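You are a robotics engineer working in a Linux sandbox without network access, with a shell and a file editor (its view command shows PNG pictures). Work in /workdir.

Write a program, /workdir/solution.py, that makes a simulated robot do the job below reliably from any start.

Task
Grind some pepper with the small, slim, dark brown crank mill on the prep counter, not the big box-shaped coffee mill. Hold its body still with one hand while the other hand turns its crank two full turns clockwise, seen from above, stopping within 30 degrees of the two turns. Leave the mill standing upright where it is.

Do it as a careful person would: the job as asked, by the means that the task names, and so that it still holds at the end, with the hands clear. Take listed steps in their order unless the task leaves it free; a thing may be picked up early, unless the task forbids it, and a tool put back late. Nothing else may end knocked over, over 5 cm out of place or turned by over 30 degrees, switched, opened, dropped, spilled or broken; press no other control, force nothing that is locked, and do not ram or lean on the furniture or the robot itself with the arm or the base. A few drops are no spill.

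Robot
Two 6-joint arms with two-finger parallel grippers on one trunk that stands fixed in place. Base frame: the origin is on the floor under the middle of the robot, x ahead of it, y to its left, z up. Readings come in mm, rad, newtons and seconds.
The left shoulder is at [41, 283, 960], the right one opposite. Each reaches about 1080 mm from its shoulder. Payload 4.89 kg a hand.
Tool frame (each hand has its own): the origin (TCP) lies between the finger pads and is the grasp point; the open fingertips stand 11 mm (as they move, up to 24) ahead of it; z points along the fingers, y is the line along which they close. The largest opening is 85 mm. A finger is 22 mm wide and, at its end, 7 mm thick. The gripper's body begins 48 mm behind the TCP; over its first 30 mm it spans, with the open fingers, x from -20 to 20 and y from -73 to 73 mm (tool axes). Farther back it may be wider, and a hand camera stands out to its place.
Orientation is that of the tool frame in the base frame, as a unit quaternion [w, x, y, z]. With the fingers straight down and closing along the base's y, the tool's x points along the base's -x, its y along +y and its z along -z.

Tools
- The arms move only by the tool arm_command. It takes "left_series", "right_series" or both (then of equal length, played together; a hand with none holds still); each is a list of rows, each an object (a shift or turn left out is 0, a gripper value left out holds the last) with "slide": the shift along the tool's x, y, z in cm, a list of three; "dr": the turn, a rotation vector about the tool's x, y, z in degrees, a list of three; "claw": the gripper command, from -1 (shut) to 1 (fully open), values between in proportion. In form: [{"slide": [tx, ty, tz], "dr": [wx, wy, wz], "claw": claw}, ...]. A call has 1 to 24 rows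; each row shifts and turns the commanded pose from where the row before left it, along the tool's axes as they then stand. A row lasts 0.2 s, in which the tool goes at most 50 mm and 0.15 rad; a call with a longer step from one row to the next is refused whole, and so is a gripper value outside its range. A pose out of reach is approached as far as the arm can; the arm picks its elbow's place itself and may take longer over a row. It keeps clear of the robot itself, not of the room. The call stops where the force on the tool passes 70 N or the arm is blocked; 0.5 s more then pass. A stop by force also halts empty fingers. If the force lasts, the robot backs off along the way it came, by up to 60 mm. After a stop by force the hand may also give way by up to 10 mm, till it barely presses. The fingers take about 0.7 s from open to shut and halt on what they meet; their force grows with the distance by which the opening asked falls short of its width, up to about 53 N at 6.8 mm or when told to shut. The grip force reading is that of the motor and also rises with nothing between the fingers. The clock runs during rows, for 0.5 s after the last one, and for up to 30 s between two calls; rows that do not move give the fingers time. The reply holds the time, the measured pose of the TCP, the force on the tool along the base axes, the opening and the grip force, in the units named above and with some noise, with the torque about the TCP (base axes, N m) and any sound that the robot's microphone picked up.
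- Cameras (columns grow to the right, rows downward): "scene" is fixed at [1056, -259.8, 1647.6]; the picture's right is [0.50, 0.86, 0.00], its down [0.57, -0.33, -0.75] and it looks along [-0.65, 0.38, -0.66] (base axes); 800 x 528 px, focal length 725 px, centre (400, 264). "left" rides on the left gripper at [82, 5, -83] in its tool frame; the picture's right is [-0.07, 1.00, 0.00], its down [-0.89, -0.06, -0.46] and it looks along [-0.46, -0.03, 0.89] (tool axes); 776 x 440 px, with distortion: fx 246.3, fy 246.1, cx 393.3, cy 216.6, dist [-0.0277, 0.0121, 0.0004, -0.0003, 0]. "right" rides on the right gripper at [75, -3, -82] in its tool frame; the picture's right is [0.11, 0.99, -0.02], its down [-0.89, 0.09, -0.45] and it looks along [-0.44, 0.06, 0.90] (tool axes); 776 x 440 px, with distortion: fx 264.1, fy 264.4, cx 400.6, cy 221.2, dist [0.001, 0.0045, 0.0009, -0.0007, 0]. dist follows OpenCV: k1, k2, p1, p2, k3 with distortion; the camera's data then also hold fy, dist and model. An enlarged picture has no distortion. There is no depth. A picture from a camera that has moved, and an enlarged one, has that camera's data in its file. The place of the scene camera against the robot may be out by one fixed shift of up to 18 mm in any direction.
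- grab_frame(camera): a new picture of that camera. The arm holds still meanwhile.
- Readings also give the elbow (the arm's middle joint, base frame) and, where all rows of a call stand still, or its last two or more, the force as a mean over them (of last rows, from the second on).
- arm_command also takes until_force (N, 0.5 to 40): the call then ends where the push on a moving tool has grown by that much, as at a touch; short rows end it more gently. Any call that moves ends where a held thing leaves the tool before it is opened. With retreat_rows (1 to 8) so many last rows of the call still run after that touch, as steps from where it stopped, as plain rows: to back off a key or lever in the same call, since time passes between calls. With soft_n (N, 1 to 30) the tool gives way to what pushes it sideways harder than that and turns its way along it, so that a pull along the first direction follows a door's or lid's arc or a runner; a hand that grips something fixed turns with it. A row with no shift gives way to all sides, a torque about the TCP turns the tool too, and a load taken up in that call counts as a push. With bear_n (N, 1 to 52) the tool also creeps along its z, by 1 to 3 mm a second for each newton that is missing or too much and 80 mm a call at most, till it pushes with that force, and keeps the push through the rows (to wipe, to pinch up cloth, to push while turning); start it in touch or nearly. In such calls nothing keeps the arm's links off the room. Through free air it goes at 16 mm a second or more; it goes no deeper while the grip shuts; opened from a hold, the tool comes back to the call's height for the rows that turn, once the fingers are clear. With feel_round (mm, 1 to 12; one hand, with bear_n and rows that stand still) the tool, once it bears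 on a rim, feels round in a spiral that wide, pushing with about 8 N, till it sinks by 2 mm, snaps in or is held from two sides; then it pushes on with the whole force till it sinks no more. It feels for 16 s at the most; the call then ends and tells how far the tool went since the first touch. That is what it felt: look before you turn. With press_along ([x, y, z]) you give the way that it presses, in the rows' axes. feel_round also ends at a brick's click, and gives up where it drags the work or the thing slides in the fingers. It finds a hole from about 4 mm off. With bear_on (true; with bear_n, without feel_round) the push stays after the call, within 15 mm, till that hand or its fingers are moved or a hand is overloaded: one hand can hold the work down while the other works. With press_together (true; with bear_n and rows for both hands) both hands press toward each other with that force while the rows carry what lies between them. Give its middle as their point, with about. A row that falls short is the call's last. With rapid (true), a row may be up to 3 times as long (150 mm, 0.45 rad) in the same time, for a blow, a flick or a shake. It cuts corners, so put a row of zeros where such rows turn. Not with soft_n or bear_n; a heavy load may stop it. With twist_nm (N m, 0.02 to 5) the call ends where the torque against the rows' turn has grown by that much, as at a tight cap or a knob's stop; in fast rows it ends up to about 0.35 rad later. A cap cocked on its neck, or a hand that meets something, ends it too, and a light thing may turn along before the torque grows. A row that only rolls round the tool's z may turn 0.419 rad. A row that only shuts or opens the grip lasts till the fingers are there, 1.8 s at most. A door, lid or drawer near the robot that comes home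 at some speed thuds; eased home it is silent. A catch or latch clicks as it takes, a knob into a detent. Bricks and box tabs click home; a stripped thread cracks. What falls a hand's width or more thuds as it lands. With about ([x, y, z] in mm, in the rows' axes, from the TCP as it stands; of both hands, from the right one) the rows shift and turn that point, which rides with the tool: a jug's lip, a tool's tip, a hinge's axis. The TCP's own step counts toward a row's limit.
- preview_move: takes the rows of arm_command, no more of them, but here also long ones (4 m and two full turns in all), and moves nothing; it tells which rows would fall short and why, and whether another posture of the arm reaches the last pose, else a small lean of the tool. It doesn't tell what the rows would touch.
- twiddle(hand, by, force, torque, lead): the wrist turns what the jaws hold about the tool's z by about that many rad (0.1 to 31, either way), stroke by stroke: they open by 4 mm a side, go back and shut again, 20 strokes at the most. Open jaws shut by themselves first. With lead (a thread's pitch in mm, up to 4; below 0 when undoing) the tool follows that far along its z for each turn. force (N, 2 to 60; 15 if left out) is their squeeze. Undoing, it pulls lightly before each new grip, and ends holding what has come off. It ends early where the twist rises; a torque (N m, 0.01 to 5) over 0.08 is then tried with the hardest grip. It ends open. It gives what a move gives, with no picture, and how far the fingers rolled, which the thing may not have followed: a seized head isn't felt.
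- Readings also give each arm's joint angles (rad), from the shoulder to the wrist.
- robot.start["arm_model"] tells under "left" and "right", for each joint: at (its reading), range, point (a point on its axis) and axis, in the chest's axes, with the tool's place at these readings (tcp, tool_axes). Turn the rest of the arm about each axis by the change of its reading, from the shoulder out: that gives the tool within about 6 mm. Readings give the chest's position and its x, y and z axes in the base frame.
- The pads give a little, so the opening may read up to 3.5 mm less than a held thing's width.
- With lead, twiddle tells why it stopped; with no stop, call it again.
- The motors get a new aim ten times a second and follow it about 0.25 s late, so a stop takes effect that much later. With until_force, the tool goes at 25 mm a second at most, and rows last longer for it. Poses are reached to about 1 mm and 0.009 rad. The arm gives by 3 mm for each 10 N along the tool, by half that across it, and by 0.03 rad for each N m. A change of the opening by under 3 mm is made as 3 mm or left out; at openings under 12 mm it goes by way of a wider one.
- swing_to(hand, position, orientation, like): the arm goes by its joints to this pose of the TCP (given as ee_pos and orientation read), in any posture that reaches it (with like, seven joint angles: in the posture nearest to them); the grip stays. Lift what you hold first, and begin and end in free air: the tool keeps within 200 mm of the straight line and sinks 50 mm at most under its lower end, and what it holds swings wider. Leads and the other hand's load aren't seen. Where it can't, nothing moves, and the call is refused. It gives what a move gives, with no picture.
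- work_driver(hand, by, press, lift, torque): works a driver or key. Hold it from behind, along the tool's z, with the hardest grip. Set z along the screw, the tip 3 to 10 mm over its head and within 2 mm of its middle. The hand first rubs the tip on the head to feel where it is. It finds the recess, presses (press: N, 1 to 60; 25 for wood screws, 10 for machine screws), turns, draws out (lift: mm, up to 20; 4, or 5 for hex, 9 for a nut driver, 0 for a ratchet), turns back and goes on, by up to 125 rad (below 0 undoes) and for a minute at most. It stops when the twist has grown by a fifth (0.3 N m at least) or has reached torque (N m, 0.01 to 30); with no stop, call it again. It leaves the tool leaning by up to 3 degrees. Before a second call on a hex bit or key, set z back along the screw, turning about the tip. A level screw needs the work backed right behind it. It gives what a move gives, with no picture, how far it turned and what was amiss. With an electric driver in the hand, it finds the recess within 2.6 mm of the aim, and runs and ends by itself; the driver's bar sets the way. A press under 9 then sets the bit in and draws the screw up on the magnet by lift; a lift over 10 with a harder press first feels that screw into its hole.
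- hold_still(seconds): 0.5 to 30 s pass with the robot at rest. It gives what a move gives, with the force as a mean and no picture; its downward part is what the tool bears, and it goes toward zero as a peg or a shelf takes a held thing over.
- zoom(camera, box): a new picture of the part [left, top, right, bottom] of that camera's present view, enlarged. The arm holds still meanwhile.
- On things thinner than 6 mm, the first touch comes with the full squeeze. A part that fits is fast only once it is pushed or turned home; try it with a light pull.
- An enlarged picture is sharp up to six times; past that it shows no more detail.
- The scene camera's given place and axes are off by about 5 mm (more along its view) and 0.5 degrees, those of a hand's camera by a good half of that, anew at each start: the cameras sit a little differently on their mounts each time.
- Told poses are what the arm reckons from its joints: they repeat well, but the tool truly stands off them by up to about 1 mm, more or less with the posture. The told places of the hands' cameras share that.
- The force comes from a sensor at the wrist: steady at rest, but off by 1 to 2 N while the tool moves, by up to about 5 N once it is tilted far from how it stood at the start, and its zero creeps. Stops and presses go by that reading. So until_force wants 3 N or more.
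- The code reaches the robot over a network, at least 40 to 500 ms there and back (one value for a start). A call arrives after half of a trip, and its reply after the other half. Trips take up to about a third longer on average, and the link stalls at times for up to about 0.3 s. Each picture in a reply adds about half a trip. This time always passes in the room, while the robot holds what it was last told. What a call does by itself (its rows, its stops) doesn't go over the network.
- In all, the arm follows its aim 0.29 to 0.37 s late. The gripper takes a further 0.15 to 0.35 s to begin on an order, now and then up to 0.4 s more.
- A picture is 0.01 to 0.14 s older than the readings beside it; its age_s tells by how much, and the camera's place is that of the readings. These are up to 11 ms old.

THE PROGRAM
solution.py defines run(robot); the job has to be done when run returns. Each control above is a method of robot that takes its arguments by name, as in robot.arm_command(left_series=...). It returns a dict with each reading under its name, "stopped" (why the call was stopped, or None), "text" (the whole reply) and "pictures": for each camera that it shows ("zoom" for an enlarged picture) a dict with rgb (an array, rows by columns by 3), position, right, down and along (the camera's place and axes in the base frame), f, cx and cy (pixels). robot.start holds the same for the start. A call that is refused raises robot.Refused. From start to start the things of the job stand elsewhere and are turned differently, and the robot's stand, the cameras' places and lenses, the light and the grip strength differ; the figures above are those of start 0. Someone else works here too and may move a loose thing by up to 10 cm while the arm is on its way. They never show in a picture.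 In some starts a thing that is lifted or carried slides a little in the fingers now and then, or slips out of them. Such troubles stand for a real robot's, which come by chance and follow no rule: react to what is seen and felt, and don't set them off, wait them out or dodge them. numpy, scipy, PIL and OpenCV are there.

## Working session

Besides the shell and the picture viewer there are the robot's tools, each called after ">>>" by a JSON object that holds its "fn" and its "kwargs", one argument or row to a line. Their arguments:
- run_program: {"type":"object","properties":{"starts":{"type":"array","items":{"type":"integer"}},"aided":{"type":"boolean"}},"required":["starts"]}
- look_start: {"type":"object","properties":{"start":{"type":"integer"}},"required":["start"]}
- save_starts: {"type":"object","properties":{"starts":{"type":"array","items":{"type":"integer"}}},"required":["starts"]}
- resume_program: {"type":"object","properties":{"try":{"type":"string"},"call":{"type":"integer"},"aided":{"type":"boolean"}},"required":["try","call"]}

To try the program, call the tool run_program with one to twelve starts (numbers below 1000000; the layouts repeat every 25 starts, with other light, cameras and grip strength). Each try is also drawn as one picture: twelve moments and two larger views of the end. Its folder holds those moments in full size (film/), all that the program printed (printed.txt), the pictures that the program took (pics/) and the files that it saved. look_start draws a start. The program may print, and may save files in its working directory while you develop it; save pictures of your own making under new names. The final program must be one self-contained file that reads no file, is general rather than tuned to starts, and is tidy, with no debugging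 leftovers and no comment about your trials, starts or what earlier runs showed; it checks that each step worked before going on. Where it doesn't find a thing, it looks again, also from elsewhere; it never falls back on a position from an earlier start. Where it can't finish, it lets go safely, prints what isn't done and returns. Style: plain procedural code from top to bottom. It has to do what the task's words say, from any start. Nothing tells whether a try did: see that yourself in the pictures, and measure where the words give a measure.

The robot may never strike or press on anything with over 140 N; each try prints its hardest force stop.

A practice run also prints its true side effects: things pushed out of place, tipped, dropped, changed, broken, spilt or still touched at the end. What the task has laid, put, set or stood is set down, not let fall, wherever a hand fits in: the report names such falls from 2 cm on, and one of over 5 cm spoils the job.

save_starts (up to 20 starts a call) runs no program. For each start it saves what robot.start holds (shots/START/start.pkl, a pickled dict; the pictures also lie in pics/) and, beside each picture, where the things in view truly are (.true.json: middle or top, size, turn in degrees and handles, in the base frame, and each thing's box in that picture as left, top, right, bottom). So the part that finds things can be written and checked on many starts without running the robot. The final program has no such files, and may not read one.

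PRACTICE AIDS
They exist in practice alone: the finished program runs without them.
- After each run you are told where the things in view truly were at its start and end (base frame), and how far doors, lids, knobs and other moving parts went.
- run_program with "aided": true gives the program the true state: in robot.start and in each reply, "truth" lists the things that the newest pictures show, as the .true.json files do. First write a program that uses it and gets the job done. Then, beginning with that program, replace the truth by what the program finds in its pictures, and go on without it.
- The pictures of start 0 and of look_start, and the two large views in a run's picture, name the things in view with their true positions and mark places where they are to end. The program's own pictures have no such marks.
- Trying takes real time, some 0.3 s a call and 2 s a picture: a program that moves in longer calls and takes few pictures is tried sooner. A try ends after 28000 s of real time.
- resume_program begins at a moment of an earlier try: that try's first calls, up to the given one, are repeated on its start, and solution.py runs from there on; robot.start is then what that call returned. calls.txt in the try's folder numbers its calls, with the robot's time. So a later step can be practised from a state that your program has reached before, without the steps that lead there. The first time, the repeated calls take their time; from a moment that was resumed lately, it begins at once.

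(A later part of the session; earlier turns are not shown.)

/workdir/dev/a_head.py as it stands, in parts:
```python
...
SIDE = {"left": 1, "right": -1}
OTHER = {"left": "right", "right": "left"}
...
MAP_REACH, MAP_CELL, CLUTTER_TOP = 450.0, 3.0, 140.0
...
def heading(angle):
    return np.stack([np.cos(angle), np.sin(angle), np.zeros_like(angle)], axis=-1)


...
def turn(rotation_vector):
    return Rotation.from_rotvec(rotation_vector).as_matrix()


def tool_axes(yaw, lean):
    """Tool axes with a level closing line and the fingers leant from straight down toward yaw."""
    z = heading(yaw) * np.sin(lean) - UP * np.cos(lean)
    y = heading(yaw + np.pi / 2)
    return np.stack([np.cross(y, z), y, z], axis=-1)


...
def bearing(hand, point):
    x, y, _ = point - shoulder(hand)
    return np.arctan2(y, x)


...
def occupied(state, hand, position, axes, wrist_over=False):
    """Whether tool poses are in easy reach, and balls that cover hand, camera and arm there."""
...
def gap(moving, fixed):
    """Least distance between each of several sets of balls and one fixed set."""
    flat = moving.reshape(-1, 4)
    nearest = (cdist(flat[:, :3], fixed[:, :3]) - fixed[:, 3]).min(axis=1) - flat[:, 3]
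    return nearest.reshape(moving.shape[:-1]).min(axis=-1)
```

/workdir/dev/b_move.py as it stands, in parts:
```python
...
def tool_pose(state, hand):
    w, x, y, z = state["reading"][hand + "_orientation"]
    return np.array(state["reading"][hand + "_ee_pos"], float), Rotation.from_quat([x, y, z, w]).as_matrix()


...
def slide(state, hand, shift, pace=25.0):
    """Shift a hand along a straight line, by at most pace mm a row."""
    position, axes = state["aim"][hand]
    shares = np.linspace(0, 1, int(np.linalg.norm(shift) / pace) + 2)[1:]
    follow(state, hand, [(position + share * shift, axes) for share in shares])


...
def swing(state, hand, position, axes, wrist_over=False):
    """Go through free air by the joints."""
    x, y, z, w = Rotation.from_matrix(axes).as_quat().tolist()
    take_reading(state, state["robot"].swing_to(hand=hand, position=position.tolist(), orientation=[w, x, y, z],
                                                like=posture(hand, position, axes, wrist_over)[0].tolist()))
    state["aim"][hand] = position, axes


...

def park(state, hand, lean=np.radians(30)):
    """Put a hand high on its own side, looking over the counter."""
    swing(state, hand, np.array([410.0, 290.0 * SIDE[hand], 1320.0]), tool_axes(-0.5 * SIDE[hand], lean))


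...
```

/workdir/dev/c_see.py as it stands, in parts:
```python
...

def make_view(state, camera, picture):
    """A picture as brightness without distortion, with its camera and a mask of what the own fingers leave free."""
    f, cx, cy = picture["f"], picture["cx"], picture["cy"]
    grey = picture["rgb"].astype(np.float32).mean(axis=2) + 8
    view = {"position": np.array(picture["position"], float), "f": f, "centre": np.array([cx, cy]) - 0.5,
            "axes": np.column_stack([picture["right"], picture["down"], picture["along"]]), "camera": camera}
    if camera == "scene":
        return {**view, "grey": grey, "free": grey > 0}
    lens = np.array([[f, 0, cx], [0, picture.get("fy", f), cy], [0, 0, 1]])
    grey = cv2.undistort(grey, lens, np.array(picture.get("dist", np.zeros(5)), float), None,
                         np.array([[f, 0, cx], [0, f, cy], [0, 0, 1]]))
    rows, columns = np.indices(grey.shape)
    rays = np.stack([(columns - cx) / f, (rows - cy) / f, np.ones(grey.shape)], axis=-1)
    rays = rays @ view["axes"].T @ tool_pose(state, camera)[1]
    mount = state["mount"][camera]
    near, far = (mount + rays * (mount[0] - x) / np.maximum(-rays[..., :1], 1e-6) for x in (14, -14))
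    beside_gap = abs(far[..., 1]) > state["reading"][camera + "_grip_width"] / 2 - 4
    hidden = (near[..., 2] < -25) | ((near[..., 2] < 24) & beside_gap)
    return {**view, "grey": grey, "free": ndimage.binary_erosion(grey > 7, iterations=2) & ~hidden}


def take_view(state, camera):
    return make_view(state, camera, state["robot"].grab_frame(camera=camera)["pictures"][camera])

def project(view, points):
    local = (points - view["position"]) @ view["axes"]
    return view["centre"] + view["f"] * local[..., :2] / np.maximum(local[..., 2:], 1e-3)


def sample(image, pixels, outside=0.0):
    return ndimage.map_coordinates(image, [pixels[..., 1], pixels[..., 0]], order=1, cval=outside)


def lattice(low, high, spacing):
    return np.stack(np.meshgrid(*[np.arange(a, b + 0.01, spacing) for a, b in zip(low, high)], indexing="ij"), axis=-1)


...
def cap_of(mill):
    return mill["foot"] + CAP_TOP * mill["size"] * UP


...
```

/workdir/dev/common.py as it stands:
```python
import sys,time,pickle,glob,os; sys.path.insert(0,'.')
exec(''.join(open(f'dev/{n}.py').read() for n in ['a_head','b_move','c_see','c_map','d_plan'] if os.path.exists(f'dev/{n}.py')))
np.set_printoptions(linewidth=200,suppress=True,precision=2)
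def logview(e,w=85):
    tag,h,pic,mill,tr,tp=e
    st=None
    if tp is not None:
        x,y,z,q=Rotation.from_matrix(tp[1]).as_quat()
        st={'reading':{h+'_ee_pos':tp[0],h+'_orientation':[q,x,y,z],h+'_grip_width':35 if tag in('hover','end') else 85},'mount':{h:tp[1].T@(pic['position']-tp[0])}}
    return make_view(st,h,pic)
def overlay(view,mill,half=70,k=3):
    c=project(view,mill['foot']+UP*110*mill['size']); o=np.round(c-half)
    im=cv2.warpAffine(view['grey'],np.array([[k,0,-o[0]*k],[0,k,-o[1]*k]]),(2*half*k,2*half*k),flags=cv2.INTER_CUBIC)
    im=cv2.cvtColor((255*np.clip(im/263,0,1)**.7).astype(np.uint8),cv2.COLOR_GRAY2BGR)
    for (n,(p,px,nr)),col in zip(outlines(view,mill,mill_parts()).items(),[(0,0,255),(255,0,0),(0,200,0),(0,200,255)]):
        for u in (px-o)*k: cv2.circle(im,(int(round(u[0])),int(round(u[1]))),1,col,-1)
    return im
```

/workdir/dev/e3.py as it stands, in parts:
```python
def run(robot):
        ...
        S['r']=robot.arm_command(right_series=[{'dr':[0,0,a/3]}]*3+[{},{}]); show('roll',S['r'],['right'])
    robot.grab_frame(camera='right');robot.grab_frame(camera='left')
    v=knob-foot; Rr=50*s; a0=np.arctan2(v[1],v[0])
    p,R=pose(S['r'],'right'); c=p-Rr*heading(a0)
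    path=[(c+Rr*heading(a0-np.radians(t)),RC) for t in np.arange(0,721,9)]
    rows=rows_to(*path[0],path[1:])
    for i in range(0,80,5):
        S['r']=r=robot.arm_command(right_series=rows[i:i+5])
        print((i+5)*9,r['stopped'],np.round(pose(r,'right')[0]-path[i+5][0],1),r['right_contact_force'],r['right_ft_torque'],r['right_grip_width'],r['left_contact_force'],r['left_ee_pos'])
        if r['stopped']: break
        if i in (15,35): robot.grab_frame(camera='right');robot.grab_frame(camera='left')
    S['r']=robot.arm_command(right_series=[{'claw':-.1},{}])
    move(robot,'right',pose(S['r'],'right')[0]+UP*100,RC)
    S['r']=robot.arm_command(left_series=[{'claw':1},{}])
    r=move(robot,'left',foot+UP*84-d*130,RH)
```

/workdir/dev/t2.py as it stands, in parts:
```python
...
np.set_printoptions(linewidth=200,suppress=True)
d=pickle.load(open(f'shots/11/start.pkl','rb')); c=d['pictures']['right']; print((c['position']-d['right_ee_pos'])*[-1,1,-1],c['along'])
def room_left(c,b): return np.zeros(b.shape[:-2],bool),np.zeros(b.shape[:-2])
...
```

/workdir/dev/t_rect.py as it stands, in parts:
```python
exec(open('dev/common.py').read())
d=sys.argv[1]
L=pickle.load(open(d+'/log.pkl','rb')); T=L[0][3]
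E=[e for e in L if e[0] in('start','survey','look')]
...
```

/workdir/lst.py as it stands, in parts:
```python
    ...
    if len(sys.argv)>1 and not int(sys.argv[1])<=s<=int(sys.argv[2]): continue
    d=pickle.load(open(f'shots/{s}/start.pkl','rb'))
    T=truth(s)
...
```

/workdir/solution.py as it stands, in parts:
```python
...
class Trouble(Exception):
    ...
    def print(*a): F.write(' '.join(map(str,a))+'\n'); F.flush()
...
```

View /tmp/r.png

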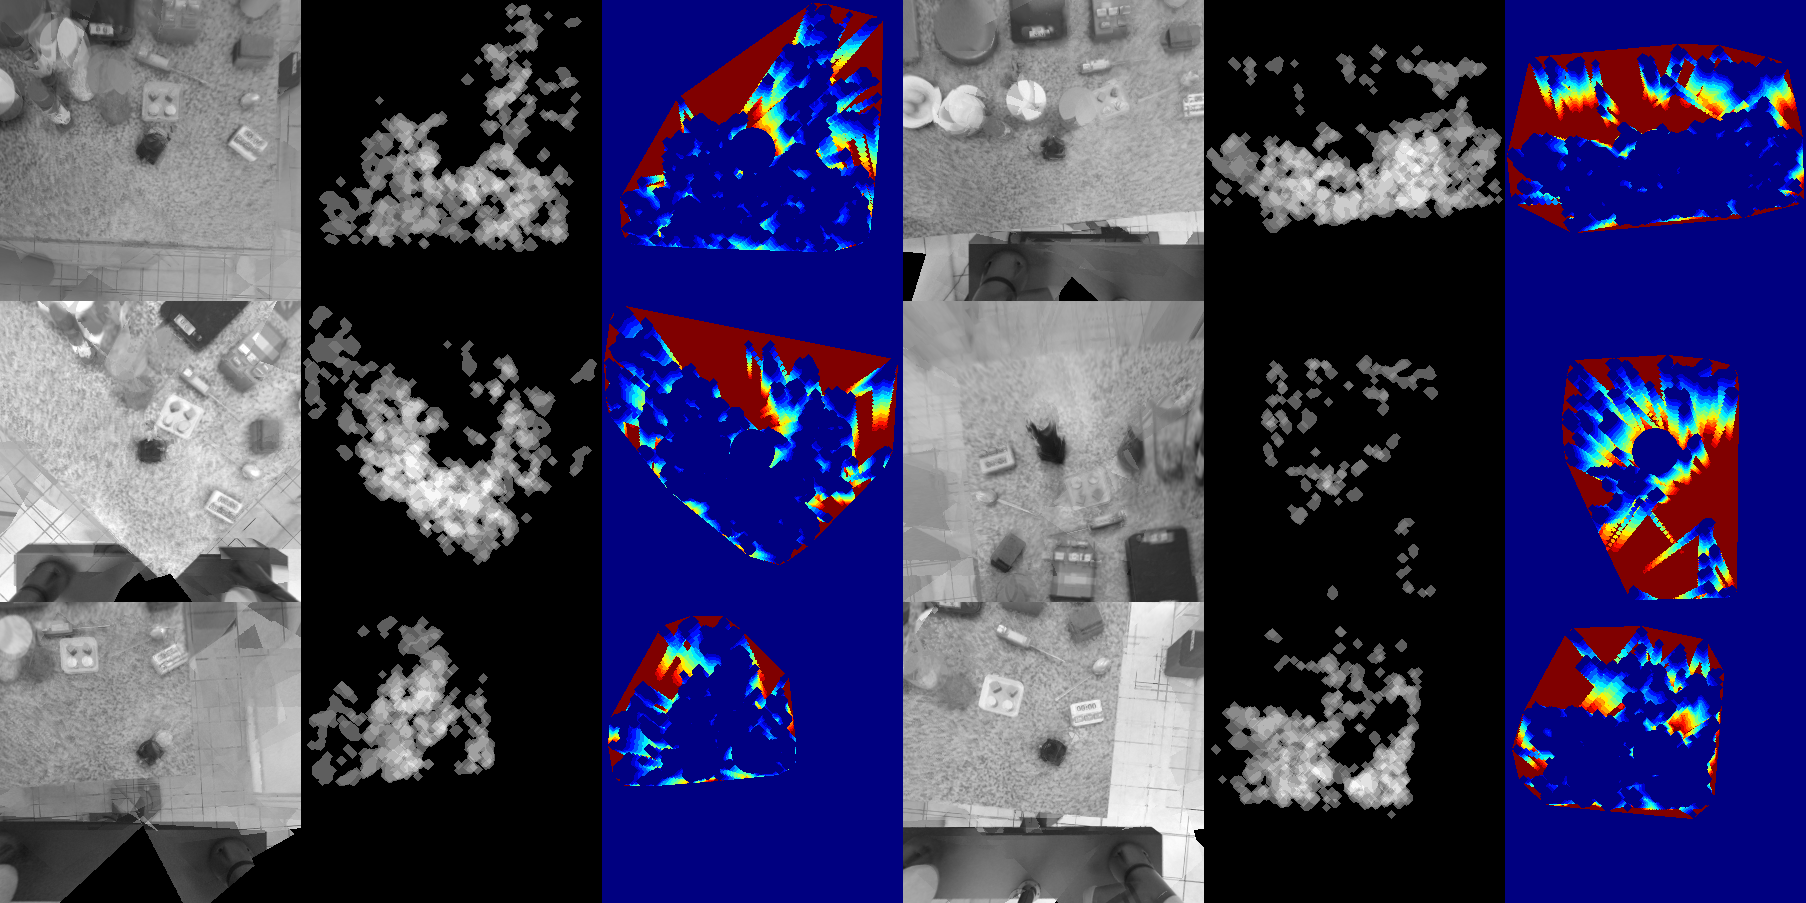

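```bash
cd /workdir && python3 - <<'E'
import pickle,numpy as np
A=[]
for s in range(25):
    d=pickle.load(open(f'shots/{s}/start.pkl','rb')); A.append(list(d['left_ee_pos'])+list(d['right_ee_pos']))
A=np.array(A); print(A.min(0),A.max(0), (A[:,1]-A[:,4]).min())
s=open('dev/b_move.py').read()
a=s.index('def park(')
s=s[:a]+'''def park(state, hand, ahead=410.0, aside=290.0, lean=0.5):
    """Put a hand high on its own side, looking over the counter."""
    swing(state, hand, np.array([ahead, aside * SIDE[hand], 1320.0]), tool_axes(-0.5 * SIDE[hand], lean))


def aim_camera(state, hand, target, distance, slant=0.0, roll=0.0):
    """Point a hand's camera at a target as steeply as its reach and the other arm allow; tells whether it could."""
    other = OTHER[hand]
    folded = state["reading"][other + "_joint angles"][5] < 0
    other_balls = occupied(state, other, *tool_pose(state, other), wrist_over=folded)[1]
    for lean, swerve in itertools.product(np.radians(np.arange(0, 61, 10)), (0, -0.5 * SIDE[hand])):
        sight = tool_axes(bearing(hand, target) + swerve, lean) @ turn([slant, 0, 0]) @ turn([0, 0, roll])
        axes = sight @ turn([0, np.radians(15), 0])
        position = target - distance * sight[:, 2] - axes @ state["mount"][hand]
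        easy, balls = occupied(state, hand, position, axes)
        if easy and gap(balls, other_balls) > 25 and position[2] > target[2] + 90:
            try:
                swing(state, hand, position, axes)
            except state["robot"].Refused:
                continue
            return True
    return False
'''
open('dev/b_move.py','w').write(s)
E
cat > dev/rec.py <<'E'


# ---- dev recorder
import pickle as _pk
_LOG=[]; _F=[]
def note(*a):
    if not _F: _F.append(open('dbg.txt','w'))
    _F[0].write(' '.join(map(str,a))+'\n'); _F[0].flush()
_mill={}
def take_view(state, camera):
    import sys
    r=state["robot"].grab_frame(camera=camera); old=_mill.get('foot')
    for t in r.get('truth',[]):
        if t['name']=='crank pepper mill': _mill.update(foot=np.array([*t['centre'][:2],t['foot_top_z'][0]]),size=t['size'][2]/110)
        if t['name']=='crank pepper mill crank':
            v=np.array(t['handles'][0])-t['pivot']; _mill['angle']=np.arctan2(v[1],v[0]); _mill['now']=t['now']
    fr=sys._getframe(1)
    while fr.f_code.co_name.startswith('<'): fr=fr.f_back
    tag=fr.f_code.co_name
    if old is not None and np.linalg.norm(old-_mill['foot'])>3: note('MOVED',tag,old,_mill['foot'],state['reading']['clock']); print('MOVED',tag)
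    _LOG.append((tag,camera,r['pictures'][camera],dict(_mill),r.get('truth'),None if camera=='scene' else tool_pose(state,camera)))
    return make_view(state,camera,r['pictures'][camera])
_tr=take_reading
def take_reading(state,r):
    import sys
    fr=sys._getframe(1); n=[]
    while fr and len(n)<3: n.append(fr.f_code.co_name); fr=fr.f_back
    note('/'.join(n[::-1]),r['clock'],r['stopped'],*[(h[0],r[h+'_ee_pos'],r[h+'_contact_force'],r[h+'_grip_width']) for h in SIDE])
    return _tr(state,r)
_run=run
def run(robot):
    np.set_printoptions(linewidth=200,suppress=True,precision=2)
    try: _run(robot)
    finally: _pk.dump(_LOG,open('log.pkl','wb'))
E
cat > dev/e5.py <<'E'

def find_mill(state):
    take_view(state,'scene')
    for h in sorted(SIDE,key=lambda h:-SIDE[h]*tool_pose(state,h)[0][1]): park(state,h)
    for h in SIDE:
        park(state,h,520.,130.,.75); take_view(state,h)
        park(state,h); take_view(state,h)
    take_view(state,'scene')
def measure_mill(state,h,m):
    for sl,ro in [(0,0),(.45,0),(0,1.4),(-.45,0),(0,-1.4)]:
        if aim_camera(state,h,cap_of(m),300,sl,ro): take_view(state,h)
        else: print('noview',sl,ro)
    park(state,h)
def map_clutter(state,m):
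    for h in SIDE:
        if aim_camera(state,h,cap_of(m)-150*heading(bearing(h,m['foot'])),300):
            take_view(state,h)
            sh=np.diag([80*np.sign(500-state['aim'][h][0][0]),80*np.sign(60*SIDE[h]-state['aim'][h][0][1]),0])
            slide(state,h,sh[0]); take_view(state,h)
            slide(state,h,sh[1]-sh[0]); take_view(state,h)
        else: print('nomap',h)
        park(state,h)
def run(robot):
    state={'robot':robot,'reading':robot.start,'mount':{},'aim':{}}
    for h in SIDE:
        p,a=state['aim'][h]=tool_pose(state,h); state['mount'][h]=a.T@(robot.start['pictures'][h]['position']-p)
    find_mill(state)
    m=dict(_mill); m['foot']=m['foot']+[8,-8,5]
    measure_mill(state,'left' if m['foot'][1]>0 else 'right',m)
    map_clutter(state,m)
E
cat dev/a_head.py dev/b_move.py dev/c_see.py dev/e5.py dev/rec.py > solution.py; df -h . | tail -1; nproc; free -g | head -2
```

```text
[ 327.7   -3.6 1092.8  339.6 -481.9 1123.8] [ 557.8  541.3 1314.2  586.1   65.1 1319. ] 250.3
/dev/vda        252G  1.9G   80G   3% /
2
               total        used        free      shared  buff/cache   available
Mem:               3           0           3           0           0           3
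```

>>> {"fn": "run_program", "kwargs": {
  "starts": [1,2,3,4,5,6,10,12,15,18],
  "aided": true
}}

```text
start 1: the program ran to its end; ended at 51 s after 37 calls; force stops 0; side effects: none; picture: runs/008_start1/film.png
truly, at the start (base frame, mm): crank pepper mill middle [872.0, -81.0, 990.0], turned 83.0 degrees; crank pepper mill crank middle [874.0, -61.0, 1061.0], turned to 0.0 degrees (shut 0.0, open 360.0)
truly, at the end (base frame, mm): crank pepper mill middle [872.0, -81.0, 990.0], turned 83.0 degrees; crank pepper mill crank middle [874.0, -61.0, 1061.0], turned to 0.0 degrees (shut 0.0, open 360.0)
truly, parts that move: crank pepper mill crank turns from 0 (shut) to 360 (open) degrees: 0 at the start, 0 to 0 on the way, 0 at the end; crank pepper mill drawer slides from 0 (shut) to 41 (open) mm: 0 at the start, 0 to 0 on the way, 0 at the end; kitchen timer minute button slides from 0 (shut) to 3 (open) mm: -0 at the start, -0 to -0 on the way, -0 at the end

start 2: the program ran to its end; ended at 41 s after 37 calls; force stops 0; side effects: none; picture: runs/008_start2/film.png
truly, at the start (base frame, mm): crank pepper mill middle [394.0, 115.0, 915.0], turned 170.0 degrees; crank pepper mill crank middle [375.0, 118.0, 981.0], turned to -0.0 degrees (shut 0.0, open 360.0); spice jar cap middle [651.0, 330.0, 956.0], turned -72.0 degrees; spice jar middle [651.0, 330.0, 912.0], turned -72.0 degrees; bowl middle [696.0, 428.0, 888.0], turned -90.0 degrees; rice jar lid middle [703.0, 239.0, 963.0], turned -106.0 degrees; crank pepper mill drawer middle [395.0, 121.0, 875.0], slid to 0.0 (shut 0.0, open 38.0); dough ball middle [706.0, 565.0, 883.0], turned -90.0 degrees; spice jar cap middle [795.0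, 351.0, 956.0], turned -71.0 degrees; side plate middle [707.0, 586.0, 874.0], turned -90.0 degrees; dough ball middle [707.0, 606.0, 883.0], turned -90.0 degrees; rice jar middle [703.0, 239.0, 915.0], turned -106.0 degrees; banana piece middle [627.0, -31.0, 875.0], turned -101.0 degrees; spice jar middle [795.0, 351.0, 912.0], turned -71.0 degrees; lentil jar lid middle [708.0, 90.0, 963.0], turned -48.0 degrees; banana piece middle [650.0, 8.0, 875.0], turned -121.0 degrees
truly, at the end (base frame, mm): crank pepper mill middle [394.0, 115.0, 915.0], turned 170.0 degrees; crank pepper mill crank middle [375.0, 118.0, 981.0], turned to -0.0 degrees (shut 0.0, open 360.0); spice jar cap middle [651.0, 330.0, 956.0], turned -72.0 degrees
truly, parts that move: crank pepper mill crank turns from 0 (shut) to 360 (open) degrees: -0 at the start, -0 to -0 on the way, -0 at the end; crank pepper mill drawer slides from 0 (shut) to 38 (open) mm: 0 at the start, 0 to 0 on the way, 0 at the end; kitchen timer minute button slides from 0 (shut) to 3 (open) mm: -0 at the start, -0 to -0 on the way, -0 at the end; kitchen timer second button slides from 0 (shut) to 3 (open) mm: -0 at the start, -0 to -0 on the way, -0 at the end; probe thermometer button slides from 0 (shut) to 3 (open) mm: -0 at the start, -0 to -0 on the way, -0 at the end; kitchen timer start button slides from 0 (shut) to 3 (open) mm: -0 at the start, -0 to -0 on the way, -0 at the end

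start 3: the program ran to its end; ended at 54 s after 37 calls; force stops 0; side effects: none; picture: runs/008_start3/film.png
truly, at the start (base frame, mm): crank pepper mill middle [359.0, 154.0, 929.0], turned 64.0 degrees; crank pepper mill crank middle [368.0, 172.0, 996.0], turned to -0.0 degrees (shut 0.0, open 360.0); crank pepper mill drawer middle [364.0, 152.0, 888.0], slid to 0.0 (shut 0.0, open 39.0); lentil jar lid middle [633.0, 133.0, 978.0], turned -91.0 degrees; spice jar cap middle [583.0, 326.0, 971.0], turned -40.0 degrees; lentil jar middle [633.0, 133.0, 929.0], turned -91.0 degrees; rice jar lid middle [658.0, 238.0, 978.0], turned -96.0 degrees; spice jar middle [583.0, 326.0, 926.0], turned -40.0 degrees; banana piece middle [637.0, 36.0, 888.0], turned -85.0 degrees; bowl middle [638.0, 425.0, 901.0], turned -91.0 degrees; banana piece middle [641.0, -11.0, 888.0], turned -65.0 degrees; kitchen timer minute button middle [541.0, -175.0, 896.0], slid to -0.0 (shut 0.0, open 3.0); drinking glass middle [643.0, 721.0, 924.0], turned -91.0 degrees; berry tray middle [660.0, 14.0, 888.0], turned -85.0 degrees; kitchen timer second button middle [536.0, -201.0, 896.0], slid to -0.0 (shut 0.0, open 3.0); mango piece middle [680.0, 39.0, 890.0], turned -45.0 degrees
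truly, at the end (base frame, mm): crank pepper mill middle [359.0, 154.0, 929.0], turned 64.0 degrees; crank pepper mill crank middle [368.0, 172.0, 996.0], turned to -0.0 degrees (shut 0.0, open 360.0); spice jar cap middle [583.0, 326.0, 971.0], turned -40.0 degrees; rice jar lid middle [658.0, 238.0, 978.0], turned -96.0 degrees; lentil jar lid middle [633.0, 133.0, 978.0], turned -91.0 degrees; spice jar middle [583.0, 326.0, 926.0], turned -40.0 degrees; kitchen timer start button middle [531.0, -226.0, 896.0], slid to -0.0 (shut 0.0, open 3.0)
truly, parts that move: crank pepper mill crank turns from 0 (shut) to 360 (open) degrees: -0 at the start, -0 to -0 on the way, -0 at the end; crank pepper mill drawer slides from 0 (shut) to 39 (open) mm: 0 at the start, 0 to 0 on the way, 0 at the end; kitchen timer minute button slides from 0 (shut) to 3 (open) mm: -0 at the start, -0 to -0 on the way, -0 at the end; kitchen timer second button slides from 0 (shut) to 3 (open) mm: -0 at the start, -0 to -0 on the way, -0 at the end; kitchen timer start button slides from 0 (shut) to 3 (open) mm: -0 at the start, -0 to -0 on the way, -0 at the end

start 4: the program ran to its end; ended at 48 s after 37 calls; force stops 0; side effects: none; picture: runs/008_start4/film.png
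truly, at the start (base frame, mm): crank pepper mill middle [573.0, 15.0, 991.0], turned 1.0 degrees; crank pepper mill crank middle [594.0, 16.0, 1062.0], turned to -0.0 degrees (shut 0.0, open 360.0); kitchen timer minute button middle [411.0, -167.0, 956.0], slid to -0.0 (shut 0.0, open 3.0); kitchen timer second button middle [397.0, -191.0, 956.0], slid to -0.0 (shut 0.0, open 3.0); kitchen timer start button middle [382.0, -215.0, 956.0], slid to -0.0 (shut 0.0, open 3.0); kitchen timer middle [411.0, -199.0, 943.0], turned -121.0 degrees; spoon middle [555.0, -229.0, 938.0], turned -127.0 degrees; crank pepper mill drawer middle [573.0, 9.0, 947.0], slid to 0.0 (shut 0.0, open 42.0); banana piece middle [641.0, -81.0, 947.0], turned -96.0 degrees; lentil jar lid middle [741.0, 53.0, 1043.0], turned -138.0 degrees; mango piece middle [682.0, -101.0, 948.0], turned -56.0 degrees; banana piece middle [663.0, -37.0, 947.0], turned -116.0 degrees; berry tray middle [672.0, -69.0, 946.0], turned -116.0 degrees; sponge middle [617.0, -320.0, 950.0]; mango piece middle [703.0, -57.0, 948.0], turned -76.0 degrees; lentil jar middle [741.0, 53.0, 991.0], turned -138.0 degrees
truly, at the end (base frame, mm): crank pepper mill middle [573.0, 15.0, 991.0], turned 1.0 degrees; crank pepper mill crank middle [594.0, 16.0, 1062.0], turned to -0.0 degrees (shut 0.0, open 360.0); kitchen timer start button middle [382.0, -215.0, 956.0], slid to -0.0 (shut 0.0, open 3.0); kitchen timer second button middle [397.0, -191.0, 956.0], slid to -0.0 (shut 0.0, open 3.0); kitchen timer minute button middle [411.0, -167.0, 956.0], slid to -0.0 (shut 0.0, open 3.0); kitchen timer middle [411.0, -199.0, 943.0], turned -121.0 degrees; spoon middle [555.0, -229.0, 938.0], turned -127.0 degrees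; sponge middle [617.0, -320.0, 950.0]
truly, parts that move: crank pepper mill crank turns from 0 (shut) to 360 (open) degrees: -0 at the start, -0 to -0 on the way, -0 at the end; kitchen timer minute button slides from 0 (shut) to 3 (open) mm: -0 at the start, -0 to -0 on the way, -0 at the end; kitchen timer second button slides from 0 (shut) to 3 (open) mm: -0 at the start, -0 to -0 on the way, -0 at the end; kitchen timer start button slides from 0 (shut) to 3 (open) mm: -0 at the start, -0 to -0 on the way, -0 at the end; crank pepper mill drawer slides from 0 (shut) to 42 (open) mm: 0 at the start, 0 to 0 on the way, 0 at the end; probe thermometer button slides from 0 (shut) to 3 (open) mm: -0 at the start, -0 to -0 on the way, -0 at the end

start 5: the program ran to its end; ended at 42 s after 37 calls; force stops 0; side effects: none; picture: runs/008_start5/film.png
truly, at the start (base frame, mm): crank pepper mill middle [916.0, -12.0, 1025.0], turned 170.0 degrees; crank pepper mill crank middle [894.0, -9.0, 1099.0], turned to -0.0 degrees (shut 0.0, open 360.0); food tub cap middle [467.0, 115.0, 1039.0], turned 97.0 degrees; food tub middle [467.0, 115.0, 1003.0], turned 97.0 degrees; sponge middle [604.0, 127.0, 983.0]; label maker soup key middle [566.0, -36.0, 1012.0], slid to -0.0 (shut 0.0, open 3.0); label maker rice key middle [560.0, -106.0, 1012.0], slid to -0.0 (shut 0.0, open 3.0); label maker beans key middle [563.0, -71.0, 1012.0], slid to -0.0 (shut 0.0, open 3.0); label maker print button middle [602.0, -48.0, 1012.0], slid to -0.0 (shut 0.0, open 3.0); label maker middle [520.0, -68.0, 988.0], turned 85.0 degrees; label maker power button middle [598.0, -101.0, 1012.0], slid to -0.0 (shut 0.0, open 3.0); kitchen scale middle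 [551.0, -327.0, 976.0], turned 97.0 degrees; spoon middle [757.0, 110.0, 971.0], turned 69.0 degrees; kitchen scale tare button middle [635.0, -258.0, 987.0], slid to -0.0 (shut 0.0, open 2.0)
truly, at the end (base frame, mm): crank pepper mill middle [916.0, -12.0, 1025.0], turned 170.0 degrees; crank pepper mill crank middle [894.0, -9.0, 1099.0], turned to -0.0 degrees (shut 0.0, open 360.0); food tub cap middle [467.0, 115.0, 1039.0], turned 97.0 degrees; tortilla press top plate middle [476.0, -594.0, 1133.0], turned to 105.0 degrees (shut 0.0, open 105.0); kitchen scale middle [551.0, -327.0, 976.0], turned 97.0 degrees; food tub middle [467.0, 115.0, 1003.0], turned 97.0 degrees; label maker rice key middle [560.0, -106.0, 1012.0], slid to -0.0 (shut 0.0, open 3.0); kitchen scale tare button middle [635.0, -258.0, 987.0], slid to -0.0 (shut 0.0, open 2.0); label maker power button middle [598.0, -101.0, 1012.0], slid to -0.0 (shut 0.0, open 3.0); label maker beans key middle [563.0, -71.0, 1012.0], slid to -0.0 (shut 0.0, open 3.0); label maker middle [520.0, -68.0, 988.0], turned 85.0 degrees; sponge middle [604.0, 127.0, 983.0]; label maker soup key middle [566.0, -36.0, 1012.0], slid to -0.0 (shut 0.0, open 3.0); label maker print button middle [602.0, -48.0, 1012.0], slid to -0.0 (shut 0.0, open 3.0)
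truly, parts that move: crank pepper mill crank turns from 0 (shut) to 360 (open) degrees: -0 at the start, -0 to -0 on the way, -0 at the end; label maker soup key slides from 0 (shut) to 3 (open) mm: -0 at the start, -0 to -0 on the way, -0 at the end; label maker rice key slides from 0 (shut) to 3 (open) mm: -0 at the start, -0 to -0 on the way, -0 at the end; label maker beans key slides from 0 (shut) to 3 (open) mm: -0 at the start, -0 to -0 on the way, -0 at the end; label maker print button slides from 0 (shut) to 3 (open) mm: -0 at the start, -0 to -0 on the way, -0 at the end; label maker power button slides from 0 (shut) to 3 (open) mm: -0 at the start, -0 to -0 on the way, -0 at the end; kitchen scale tare button slides from 0 (shut) to 2 (open) mm: -0 at the start, -0 to -0 on the way, -0 at the end; tortilla press top plate turns from 0 (shut) to 105 (open) degrees: 105 at the start, 105 to 105 on the way, 105 at the end

start 6: the program ran to its end; ended at 50 s after 37 calls; force stops 0; side effects: none; picture: runs/008_start6/film.png
truly, at the start (base frame, mm): crank pepper mill middle [838.0, 88.0, 1005.0], turned -93.0 degrees; crank pepper mill crank middle [837.0, 67.0, 1078.0], turned to 0.0 degrees (shut 0.0, open 360.0)
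truly, at the end (base frame, mm): crank pepper mill middle [838.0, 88.0, 1005.0], turned -93.0 degrees; crank pepper mill crank middle [837.0, 67.0, 1078.0], turned to 0.0 degrees (shut 0.0, open 360.0)
truly, parts that move: crank pepper mill crank turns from 0 (shut) to 360 (open) degrees: 0 at the start, 0 to 0 on the way, 0 at the end; crank pepper mill drawer slides from 0 (shut) to 42 (open) mm: 0 at the start, 0 to 0 on the way, 0 at the end; kitchen timer minute button slides from 0 (shut) to 3 (open) mm: -0 at the start, -0 to -0 on the way, -0 at the end; kitchen timer second button slides from 0 (shut) to 3 (open) mm: -0 at the start, -0 to -0 on the way, -0 at the end; kitchen timer start button slides from 0 (shut) to 3 (open) mm: -0 at the start, -0 to -0 on the way, -0 at the end

start 10: the program ran to its end; ended at 50 s after 37 calls; force stops 0; side effects: none; picture: runs/008_start10/film.png
truly, at the start (base frame, mm): crank pepper mill middle [481.0, 258.0, 911.0], turned 88.0 degrees; crank pepper mill crank middle [482.0, 277.0, 977.0], turned to -0.0 degrees (shut 0.0, open 360.0); spice jar cap middle [536.0, 402.0, 950.0], turned -73.0 degrees; lentil jar lid middle [580.0, 202.0, 959.0], turned -66.0 degrees; spice jar middle [536.0, 402.0, 906.0], turned -73.0 degrees; rice jar lid middle [596.0, 320.0, 959.0], turned -84.0 degrees; bowl middle [576.0, 507.0, 884.0], turned -84.0 degrees; lentil jar middle [580.0, 202.0, 911.0], turned -66.0 degrees; banana piece middle [596.0, 102.0, 870.0], turned -69.0 degrees; banana piece middle [611.0, 62.0, 870.0], turned -49.0 degrees; rice jar middle [596.0, 320.0, 911.0], turned -84.0 degrees; crank pepper mill drawer middle [487.0, 258.0, 870.0], slid to 0.0 (shut 0.0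, open 39.0); spice jar cap middle [682.0, 363.0, 950.0], turned -107.0 degrees; berry tray middle [624.0, 90.0, 870.0], turned -69.0 degrees; kitchen timer minute button middle [591.0, -143.0, 878.0], slid to -0.0 (shut 0.0, open 3.0); mango piece middle [636.0, 118.0, 872.0], turned -29.0 degrees
truly, at the end (base frame, mm): crank pepper mill middle [481.0, 258.0, 911.0], turned 88.0 degrees; crank pepper mill crank middle [482.0, 277.0, 977.0], turned to -0.0 degrees (shut 0.0, open 360.0); spice jar cap middle [536.0, 402.0, 950.0], turned -73.0 degrees; rice jar lid middle [596.0, 320.0, 959.0], turned -84.0 degrees; lentil jar lid middle [580.0, 202.0, 959.0], turned -66.0 degrees
truly, parts that move: crank pepper mill crank turns from 0 (shut) to 360 (open) degrees: -0 at the start, -0 to -0 on the way, -0 at the end; crank pepper mill drawer slides from 0 (shut) to 39 (open) mm: 0 at the start, 0 to 0 on the way, 0 at the end; kitchen timer minute button slides from 0 (shut) to 3 (open) mm: -0 at the start, -0 to -0 on the way, -0 at the end; kitchen timer second button slides from 0 (shut) to 3 (open) mm: -0 at the start, -0 to -0 on the way, -0 at the end; probe thermometer button slides from 0 (shut) to 3 (open) mm: -0 at the start, -0 to -0 on the way, -0 at the end

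start 12: the program ran to its end; ended at 49 s after 37 calls; force stops 0; side effects: none; picture: runs/008_start12/film.png
truly, at the start (base frame, mm): crank pepper mill middle [502.0, 235.0, 892.0], turned -161.0 degrees; crank pepper mill crank middle [484.0, 229.0, 957.0], turned to -0.0 degrees (shut 0.0, open 360.0); spice jar cap middle [497.0, 480.0, 934.0], turned -50.0 degrees; rice jar lid middle [557.0, 382.0, 939.0], turned -118.0 degrees; spice jar middle [497.0, 480.0, 890.0], turned -50.0 degrees; rice jar middle [557.0, 382.0, 892.0], turned -118.0 degrees; lentil jar lid middle [602.0, 292.0, 939.0], turned -83.0 degrees; spice jar cap middle [638.0, 490.0, 934.0], turned -103.0 degrees; kitchen timer second button middle [558.0, -72.0, 860.0], slid to -0.0 (shut 0.0, open 3.0); kitchen timer minute button middle [572.0, -51.0, 860.0], slid to -0.0 (shut 0.0, open 3.0); kitchen timer start button middle [545.0, -94.0, 860.0], slid to -0.0 (shut 0.0, open 3.0); bowl middle [570.0, 573.0, 866.0], turned -83.0 degrees; crank pepper mill drawer middle [500.0, 240.0, 852.0], slid to 0.0 (shut 0.0, open 38.0); kitchen timer middle [571.0, -80.0, 849.0], turned -122.0 degrees; banana piece middle [597.0, 148.0, 852.0], turned -70.0 degrees; spice jar middle [638.0, 490.0, 890.0], turned -103.0 degrees
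truly, at the end (base frame, mm): crank pepper mill middle [502.0, 235.0, 892.0], turned -161.0 degrees; crank pepper mill crank middle [484.0, 229.0, 957.0], turned to -0.0 degrees (shut 0.0, open 360.0); rice jar lid middle [557.0, 382.0, 939.0], turned -118.0 degrees; lentil jar lid middle [602.0, 292.0, 939.0], turned -83.0 degrees; spice jar cap middle [497.0, 480.0, 934.0], turned -50.0 degrees
truly, parts that move: crank pepper mill crank turns from 0 (shut) to 360 (open) degrees: -0 at the start, -0 to -0 on the way, -0 at the end; kitchen timer second button slides from 0 (shut) to 3 (open) mm: -0 at the start, -0 to -0 on the way, -0 at the end; kitchen timer minute button slides from 0 (shut) to 3 (open) mm: -0 at the start, -0 to -0 on the way, -0 at the end; kitchen timer start button slides from 0 (shut) to 3 (open) mm: -0 at the start, -0 to -0 on the way, -0 at the end; crank pepper mill drawer slides from 0 (shut) to 38 (open) mm: 0 at the start, 0 to 0 on the way, 0 at the end; probe thermometer button slides from 0 (shut) to 3 (open) mm: -0 at the start, -0 to -0 on the way, -0 at the end

start 15: the program ran to its end; ended at 45 s after 37 calls; force stops 0; side effects: none; picture: runs/008_start15/film.png
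truly, at the start (base frame, mm): crank pepper mill middle [581.0, 162.0, 899.0], turned -20.0 degrees; crank pepper mill crank middle [599.0, 156.0, 965.0], turned to -0.0 degrees (shut 0.0, open 360.0); spice jar cap middle [662.0, 353.0, 938.0], turned -50.0 degrees; spice jar middle [662.0, 353.0, 895.0], turned -50.0 degrees; crank pepper mill drawer middle [579.0, 157.0, 859.0], slid to 0.0 (shut 0.0, open 38.0); lentil jar lid middle [715.0, 173.0, 947.0], turned -93.0 degrees; kitchen timer minute button middle [622.0, -167.0, 867.0], slid to -0.0 (shut 0.0, open 3.0); kitchen timer second button middle [625.0, -192.0, 867.0], slid to -0.0 (shut 0.0, open 3.0); kitchen timer start button middle [628.0, -218.0, 867.0], slid to -0.0 (shut 0.0, open 3.0); rice jar lid middle [781.0, 248.0, 947.0], turned -60.0 degrees; kitchen timer middle [640.0, -191.0, 856.0], turned -84.0 degrees; lentil jar middle [715.0, 173.0, 899.0], turned -93.0 degrees; banana piece middle [642.0, 19.0, 859.0], turned -83.0 degrees; spice jar cap middle [816.0, 352.0, 938.0], turned -89.0 degrees; mango piece middle [682.0, 10.0, 861.0], turned -43.0 degrees; banana piece middle [652.0, 64.0, 859.0], turned -103.0 degrees
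truly, at the end (base frame, mm): crank pepper mill middle [581.0, 162.0, 899.0], turned -20.0 degrees; crank pepper mill crank middle [599.0, 156.0, 965.0], turned to -0.0 degrees (shut 0.0, open 360.0)
truly, parts that move: crank pepper mill crank turns from 0 (shut) to 360 (open) degrees: -0 at the start, -0 to -0 on the way, -0 at the end; crank pepper mill drawer slides from 0 (shut) to 38 (open) mm: 0 at the start, 0 to 0 on the way, 0 at the end; kitchen timer minute button slides from 0 (shut) to 3 (open) mm: -0 at the start, -0 to -0 on the way, -0 at the end; kitchen timer second button slides from 0 (shut) to 3 (open) mm: -0 at the start, -0 to -0 on the way, -0 at the end; kitchen timer start button slides from 0 (shut) to 3 (open) mm: -0 at the start, -0 to -0 on the way, -0 at the end; probe thermometer button slides from 0 (shut) to 3 (open) mm: -0 at the start, -0 to -0 on the way, -0 at the end

start 18: the program ran to its end; ended at 43 s after 37 calls; force stops 0; side effects: none; picture: runs/008_start18/film.png
truly, at the start (base frame, mm): crank pepper mill middle [551.0, 47.0, 907.0], turned 18.0 degrees; crank pepper mill crank middle [569.0, 53.0, 972.0], turned to -0.0 degrees (shut 0.0, open 360.0); kitchen timer second button middle [609.0, -236.0, 875.0], slid to -0.0 (shut 0.0, open 3.0); kitchen timer minute button middle [618.0, -213.0, 875.0], slid to -0.0 (shut 0.0, open 3.0); kitchen timer start button middle [600.0, -260.0, 875.0], slid to -0.0 (shut 0.0, open 3.0); kitchen timer middle [623.0, -242.0, 864.0], turned -111.0 degrees; spice jar cap middle [616.0, 300.0, 950.0], turned -63.0 degrees; spoon middle [742.0, -163.0, 860.0], turned -87.0 degrees; spice jar middle [616.0, 300.0, 906.0], turned -63.0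 degrees; rice jar lid middle [688.0, 212.0, 954.0], turned -92.0 degrees; banana piece middle [679.0, -25.0, 868.0], turned -72.0 degrees; mango piece middle [721.0, -26.0, 868.0], turned -32.0 degrees; sponge middle [835.0, -234.0, 870.0]; berry tray middle [700.0, -5.0, 867.0], turned -92.0 degrees; banana piece middle [680.0, 17.0, 868.0], turned -92.0 degrees; lentil jar lid middle [685.0, 113.0, 954.0], turned -92.0 degrees
truly, at the end (base frame, mm): crank pepper mill middle [551.0, 47.0, 907.0], turned 18.0 degrees; crank pepper mill crank middle [569.0, 53.0, 972.0], turned to -0.0 degrees (shut 0.0, open 360.0); spice jar cap middle [616.0, 300.0, 950.0], turned -63.0 degrees
truly, parts that move: crank pepper mill crank turns from 0 (shut) to 360 (open) degrees: -0 at the start, -0 to -0 on the way, -0 at the end; kitchen timer second button slides from 0 (shut) to 3 (open) mm: -0 at the start, -0 to -0 on the way, -0 at the end; kitchen timer minute button slides from 0 (shut) to 3 (open) mm: -0 at the start, -0 to -0 on the way, -0 at the end; kitchen timer start button slides from 0 (shut) to 3 (open) mm: -0 at the start, -0 to -0 on the way, -0 at the end; crank pepper mill drawer slides from 0 (shut) to 38 (open) mm: 0 at the start, 0 to 0 on the way, 0 at the end; probe thermometer button slides from 0 (shut) to 3 (open) mm: -0 at the start, -0 to -0 on the way, -0 at the end
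```

```bash
cd /workdir && python3 - <<'E'
s=open('dev/c_see.py').read()
a=s.index('def make_view'); b=s.index('def take_view')
s=s[:a]+'''def make_view(state, camera, picture):
    """A picture without distortion, with its camera and a mask of what the hand's own fingers leave free."""
    f, cx, cy = picture["f"], picture["cx"], picture["cy"]
    lens = np.array([[f, 0, cx], [0, picture.get("fy", f), cy], [0, 0, 1]])
    colour = cv2.undistort(picture["rgb"].astype(np.float32) + 8, lens, np.array(picture.get("dist", [0] * 5), float),
                           None, np.array([[f, 0, cx], [0, f, cy], [0, 0, 1]]))
    grey = colour.mean(axis=2)
    view = {"camera": camera, "position": np.array(picture["position"], float), "f": f,
            "axes": np.column_stack([picture["right"], picture["down"], picture["along"]]),
            "centre": np.array([cx, cy]) - 0.5, "colour": colour, "grey": grey,
            "free": ndimage.binary_erosion(grey > 7, iterations=2)}
    if camera in SIDE:
        rows, columns = np.indices(grey.shape)
        rays = np.stack([(columns - cx) / f, (rows - cy) / f, np.ones(grey.shape)], axis=-1)
        rays = rays @ view["axes"].T @ tool_pose(state, camera)[1]
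        mount = state["mount"][camera]
        near, far = (mount + rays * (mount[0] - x) / np.maximum(-rays[..., :1], 1e-6) for x in (14, -14))
        beside_gap = abs(far[..., 1]) > state["reading"][camera + "_grip_width"] / 2 - 4
        view["free"] &= (abs(near[..., 1]) > 85) | (near[..., 2] > np.where(beside_gap, 24, -25))
    return view


'''+s[b:]
open('dev/c_see.py','w').write(s)
E
cat > dev/c_map.py <<'E'

# ---------------------------------------------------------------- seeing the clutter

def raised_points(views, counter):
    """Points that stand above the counter's height, from three views: the second moved along x, the third along y."""
    eye = views[0]["position"]
    ground = lattice((eye[0] - 400, eye[1] - 550, counter), (eye[0] + 600, eye[1] + 550, counter), MAP_CELL)[:, :, 0]
    pixels = [project(view, ground).astype(np.float32) for view in views]
    flat = [cv2.convertScaleAbs(cv2.remap(view["colour"], spots, None, cv2.INTER_CUBIC))
            for view, spots in zip(views, pixels)]
    free = np.all([sample(view["free"], spots) for view, spots in zip(views, pixels)], axis=0)
    matcher = cv2.StereoSGBM_create(minDisparity=-48, numDisparities=112, blockSize=5, P1=600, P2=2400,
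                                    disp12MaxDiff=1, uniquenessRatio=10, speckleWindowSize=60, speckleRange=1)
    shares = []
    for axis in (0, 1):
        base = (views[axis + 1]["position"] - eye)[axis]
        quarters = 1 - axis + (2 if base < 0 else 0)
        disparity = matcher.compute(*(np.rot90(flat[k], quarters).copy() for k in (0, axis + 1))) / 16
        shift = np.maximum(np.rot90(disparity, -quarters), 0) * MAP_CELL
        shares.append(shift / (shift + abs(base)))
    points = ground + (eye - ground) * np.mean(shares, axis=0)[..., None]
    sure = free & (abs(shares[0] - shares[1]) < 0.025) & (points[..., 2] > counter + 12)
    return points[ndimage.binary_opening(sure, iterations=2)], flat[0]
E
sed -i 's/^MAP_REACH.*/MAP_CELL = 1.5/' dev/a_head.py
cat > dev/t_map.py <<'E'
exec(open('dev/common.py').read())
rows=[]
for d in sys.argv[1:]:
    L=pickle.load(open(d+'/log.pkl','rb')); T=L[0][3]
    V=[logview(e) for e in L if e[0]=='map_clutter']
    things={(t['name'],tuple(t['centre'])):t for e in L for t in e[4]}.values()
    ims=[]
    for k in range(0,len(V),3):
        t=time.time(); P,flat=raised_points(V[k:k+3],T['foot'][2]); print(d,round(time.time()-t,2),len(P),V[k]['position']-T['foot'])
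        H=np.zeros((300,300)); q=((T['foot']+[300,450,0]-P)[:,:2]/3).astype(int); ok=((q>=0)&(q<300)).all(1)
        np.maximum.at(H,tuple(q[ok].T),P[ok,2]-T['foot'][2])
        h=cv2.applyColorMap((H.clip(0,150)*255/150).astype(np.uint8),cv2.COLORMAP_JET); h[H==0]=0
        for t in things:
            if t['name'] in('sponge','kitchen timer','berry tray','label maker','lentil jar lid','rice jar lid','spice jar cap','bowl','food tub cap','crank pepper mill'):
                u=((T['foot']+[300,450,0]-t['centre'])[:2]/3).astype(int)
                if (u>8).all() and (u<292).all(): cv2.putText(h,'%d/%d'%(H[u[0]-8:u[0]+8,u[1]-8:u[1]+8].max(),t['foot_top_z'][1]-T['foot'][2]),(int(u[1])-18,int(u[0])+22),0,.33,(255,255,255))
        if k==0: ims.append(cv2.resize(flat[::-1,::-1,::-1],(330,300),interpolation=cv2.INTER_AREA))
        ims.append(h)
    rows.append(np.hstack(ims))
if len(rows)%2: rows.append(0*rows[0])
cv2.imwrite('/tmp/r.png',np.vstack([np.hstack(rows[i:i+2]) for i in range(0,len(rows),2)]))
E
python3 dev/t_map.py runs/008_start{1,2,3,4,5,10,12,15}
```

```text
runs/008_start1 0.37 10085 [-246.6  149.6  390. ]
runs/008_start1 0.34 3926 [-226.4 -102.   411.2]
runs/008_start2 0.36 2316 [-102.3   93.1  419.5]
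runs/008_start2 0.38 2564 [ -74.2 -133.4  420. ]
runs/008_start3 0.36 6978 [-104.3   91.9  422.4]
runs/008_start3 0.35 4842 [ -63.5 -139.3  421.6]
runs/008_start4 0.35 593 [-109.6   84.9  429.5]Traceback (most recent call last):
  File "/workdir/dev/t_map.py", line 16, in <module>
    if (u>8).all() and (u<292).all(): cv2.putText(h,'%d/%d'%(H[u[0]-8:u[0]+8,u[1]-8:u[1]+8].max(),t['foot_top_z'][1]-T['foot'][2]),(int(u[1])-18,int(u[0])+22),0,.33,(255,255,255))
                                                                                                  ~^^^^^^^^^^^^^^
KeyError: 'foot_top_z'
```

View /tmp/r.png

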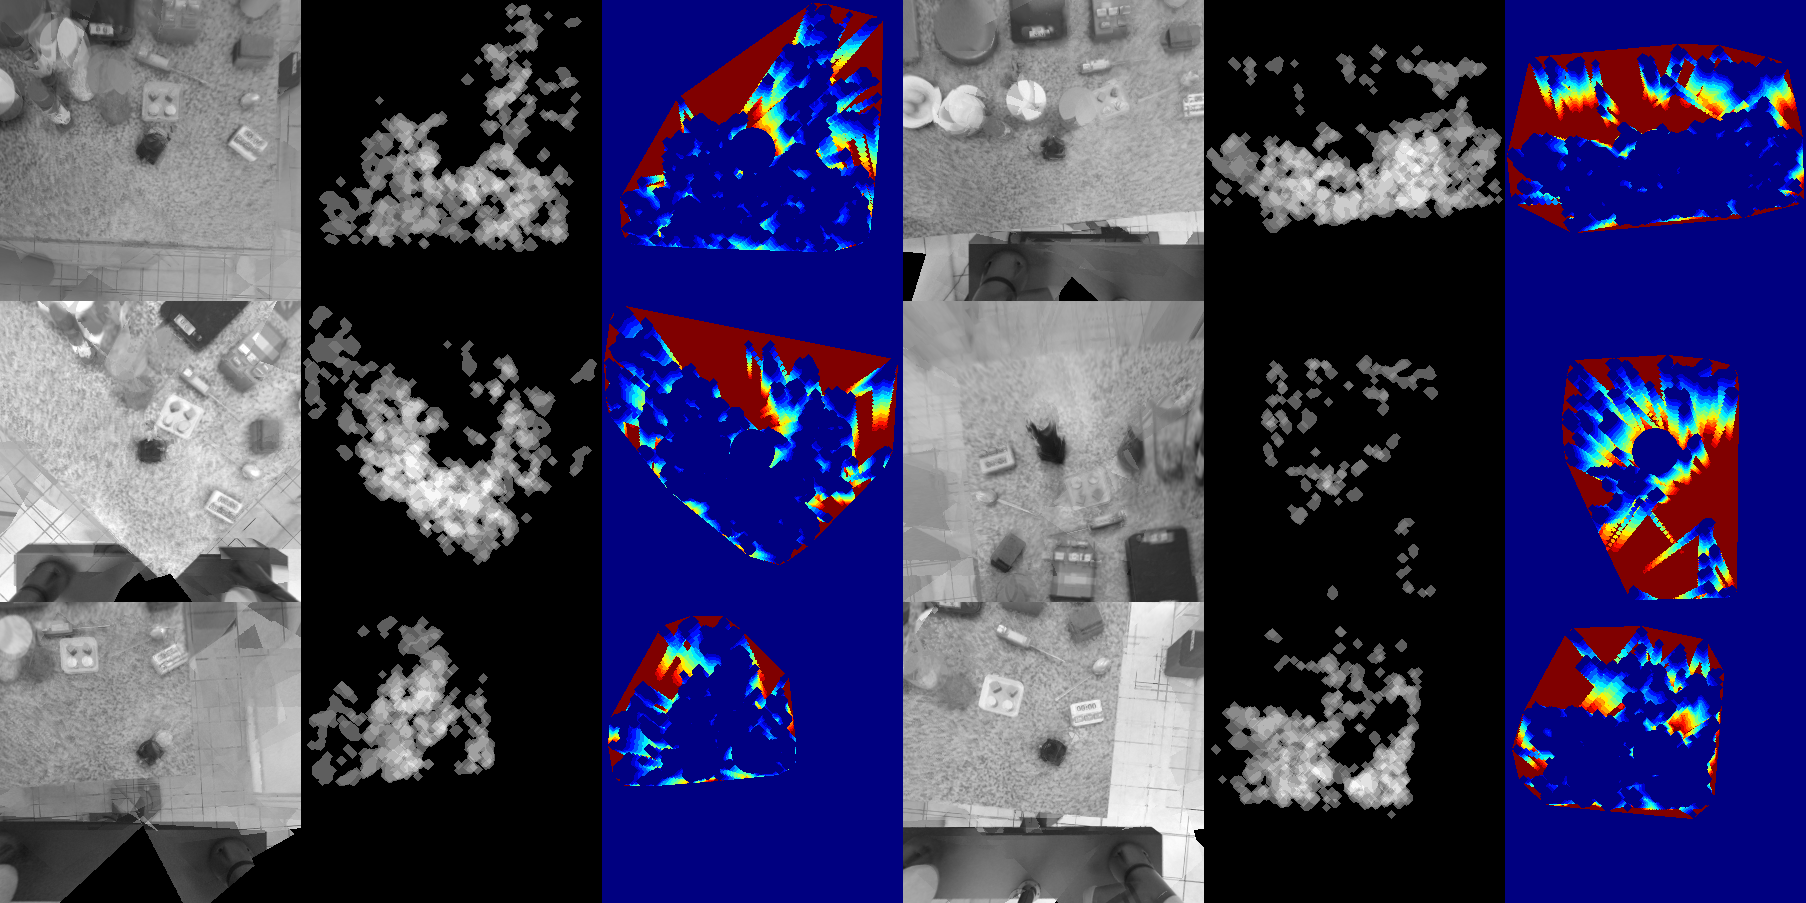

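```bash
cd /workdir && sed -i "s/t\['foot_top_z'\]\[1\]-T\['foot'\]\[2\]/t.get('foot_top_z',[0,2*t['centre'][2]-T['foot'][2]])[1]-T['foot'][2]/" dev/t_map.py && python3 dev/t_map.py runs/008_start{1,2,3,4,5,10,12,15} >/dev/null
```

```text
(no output)
```

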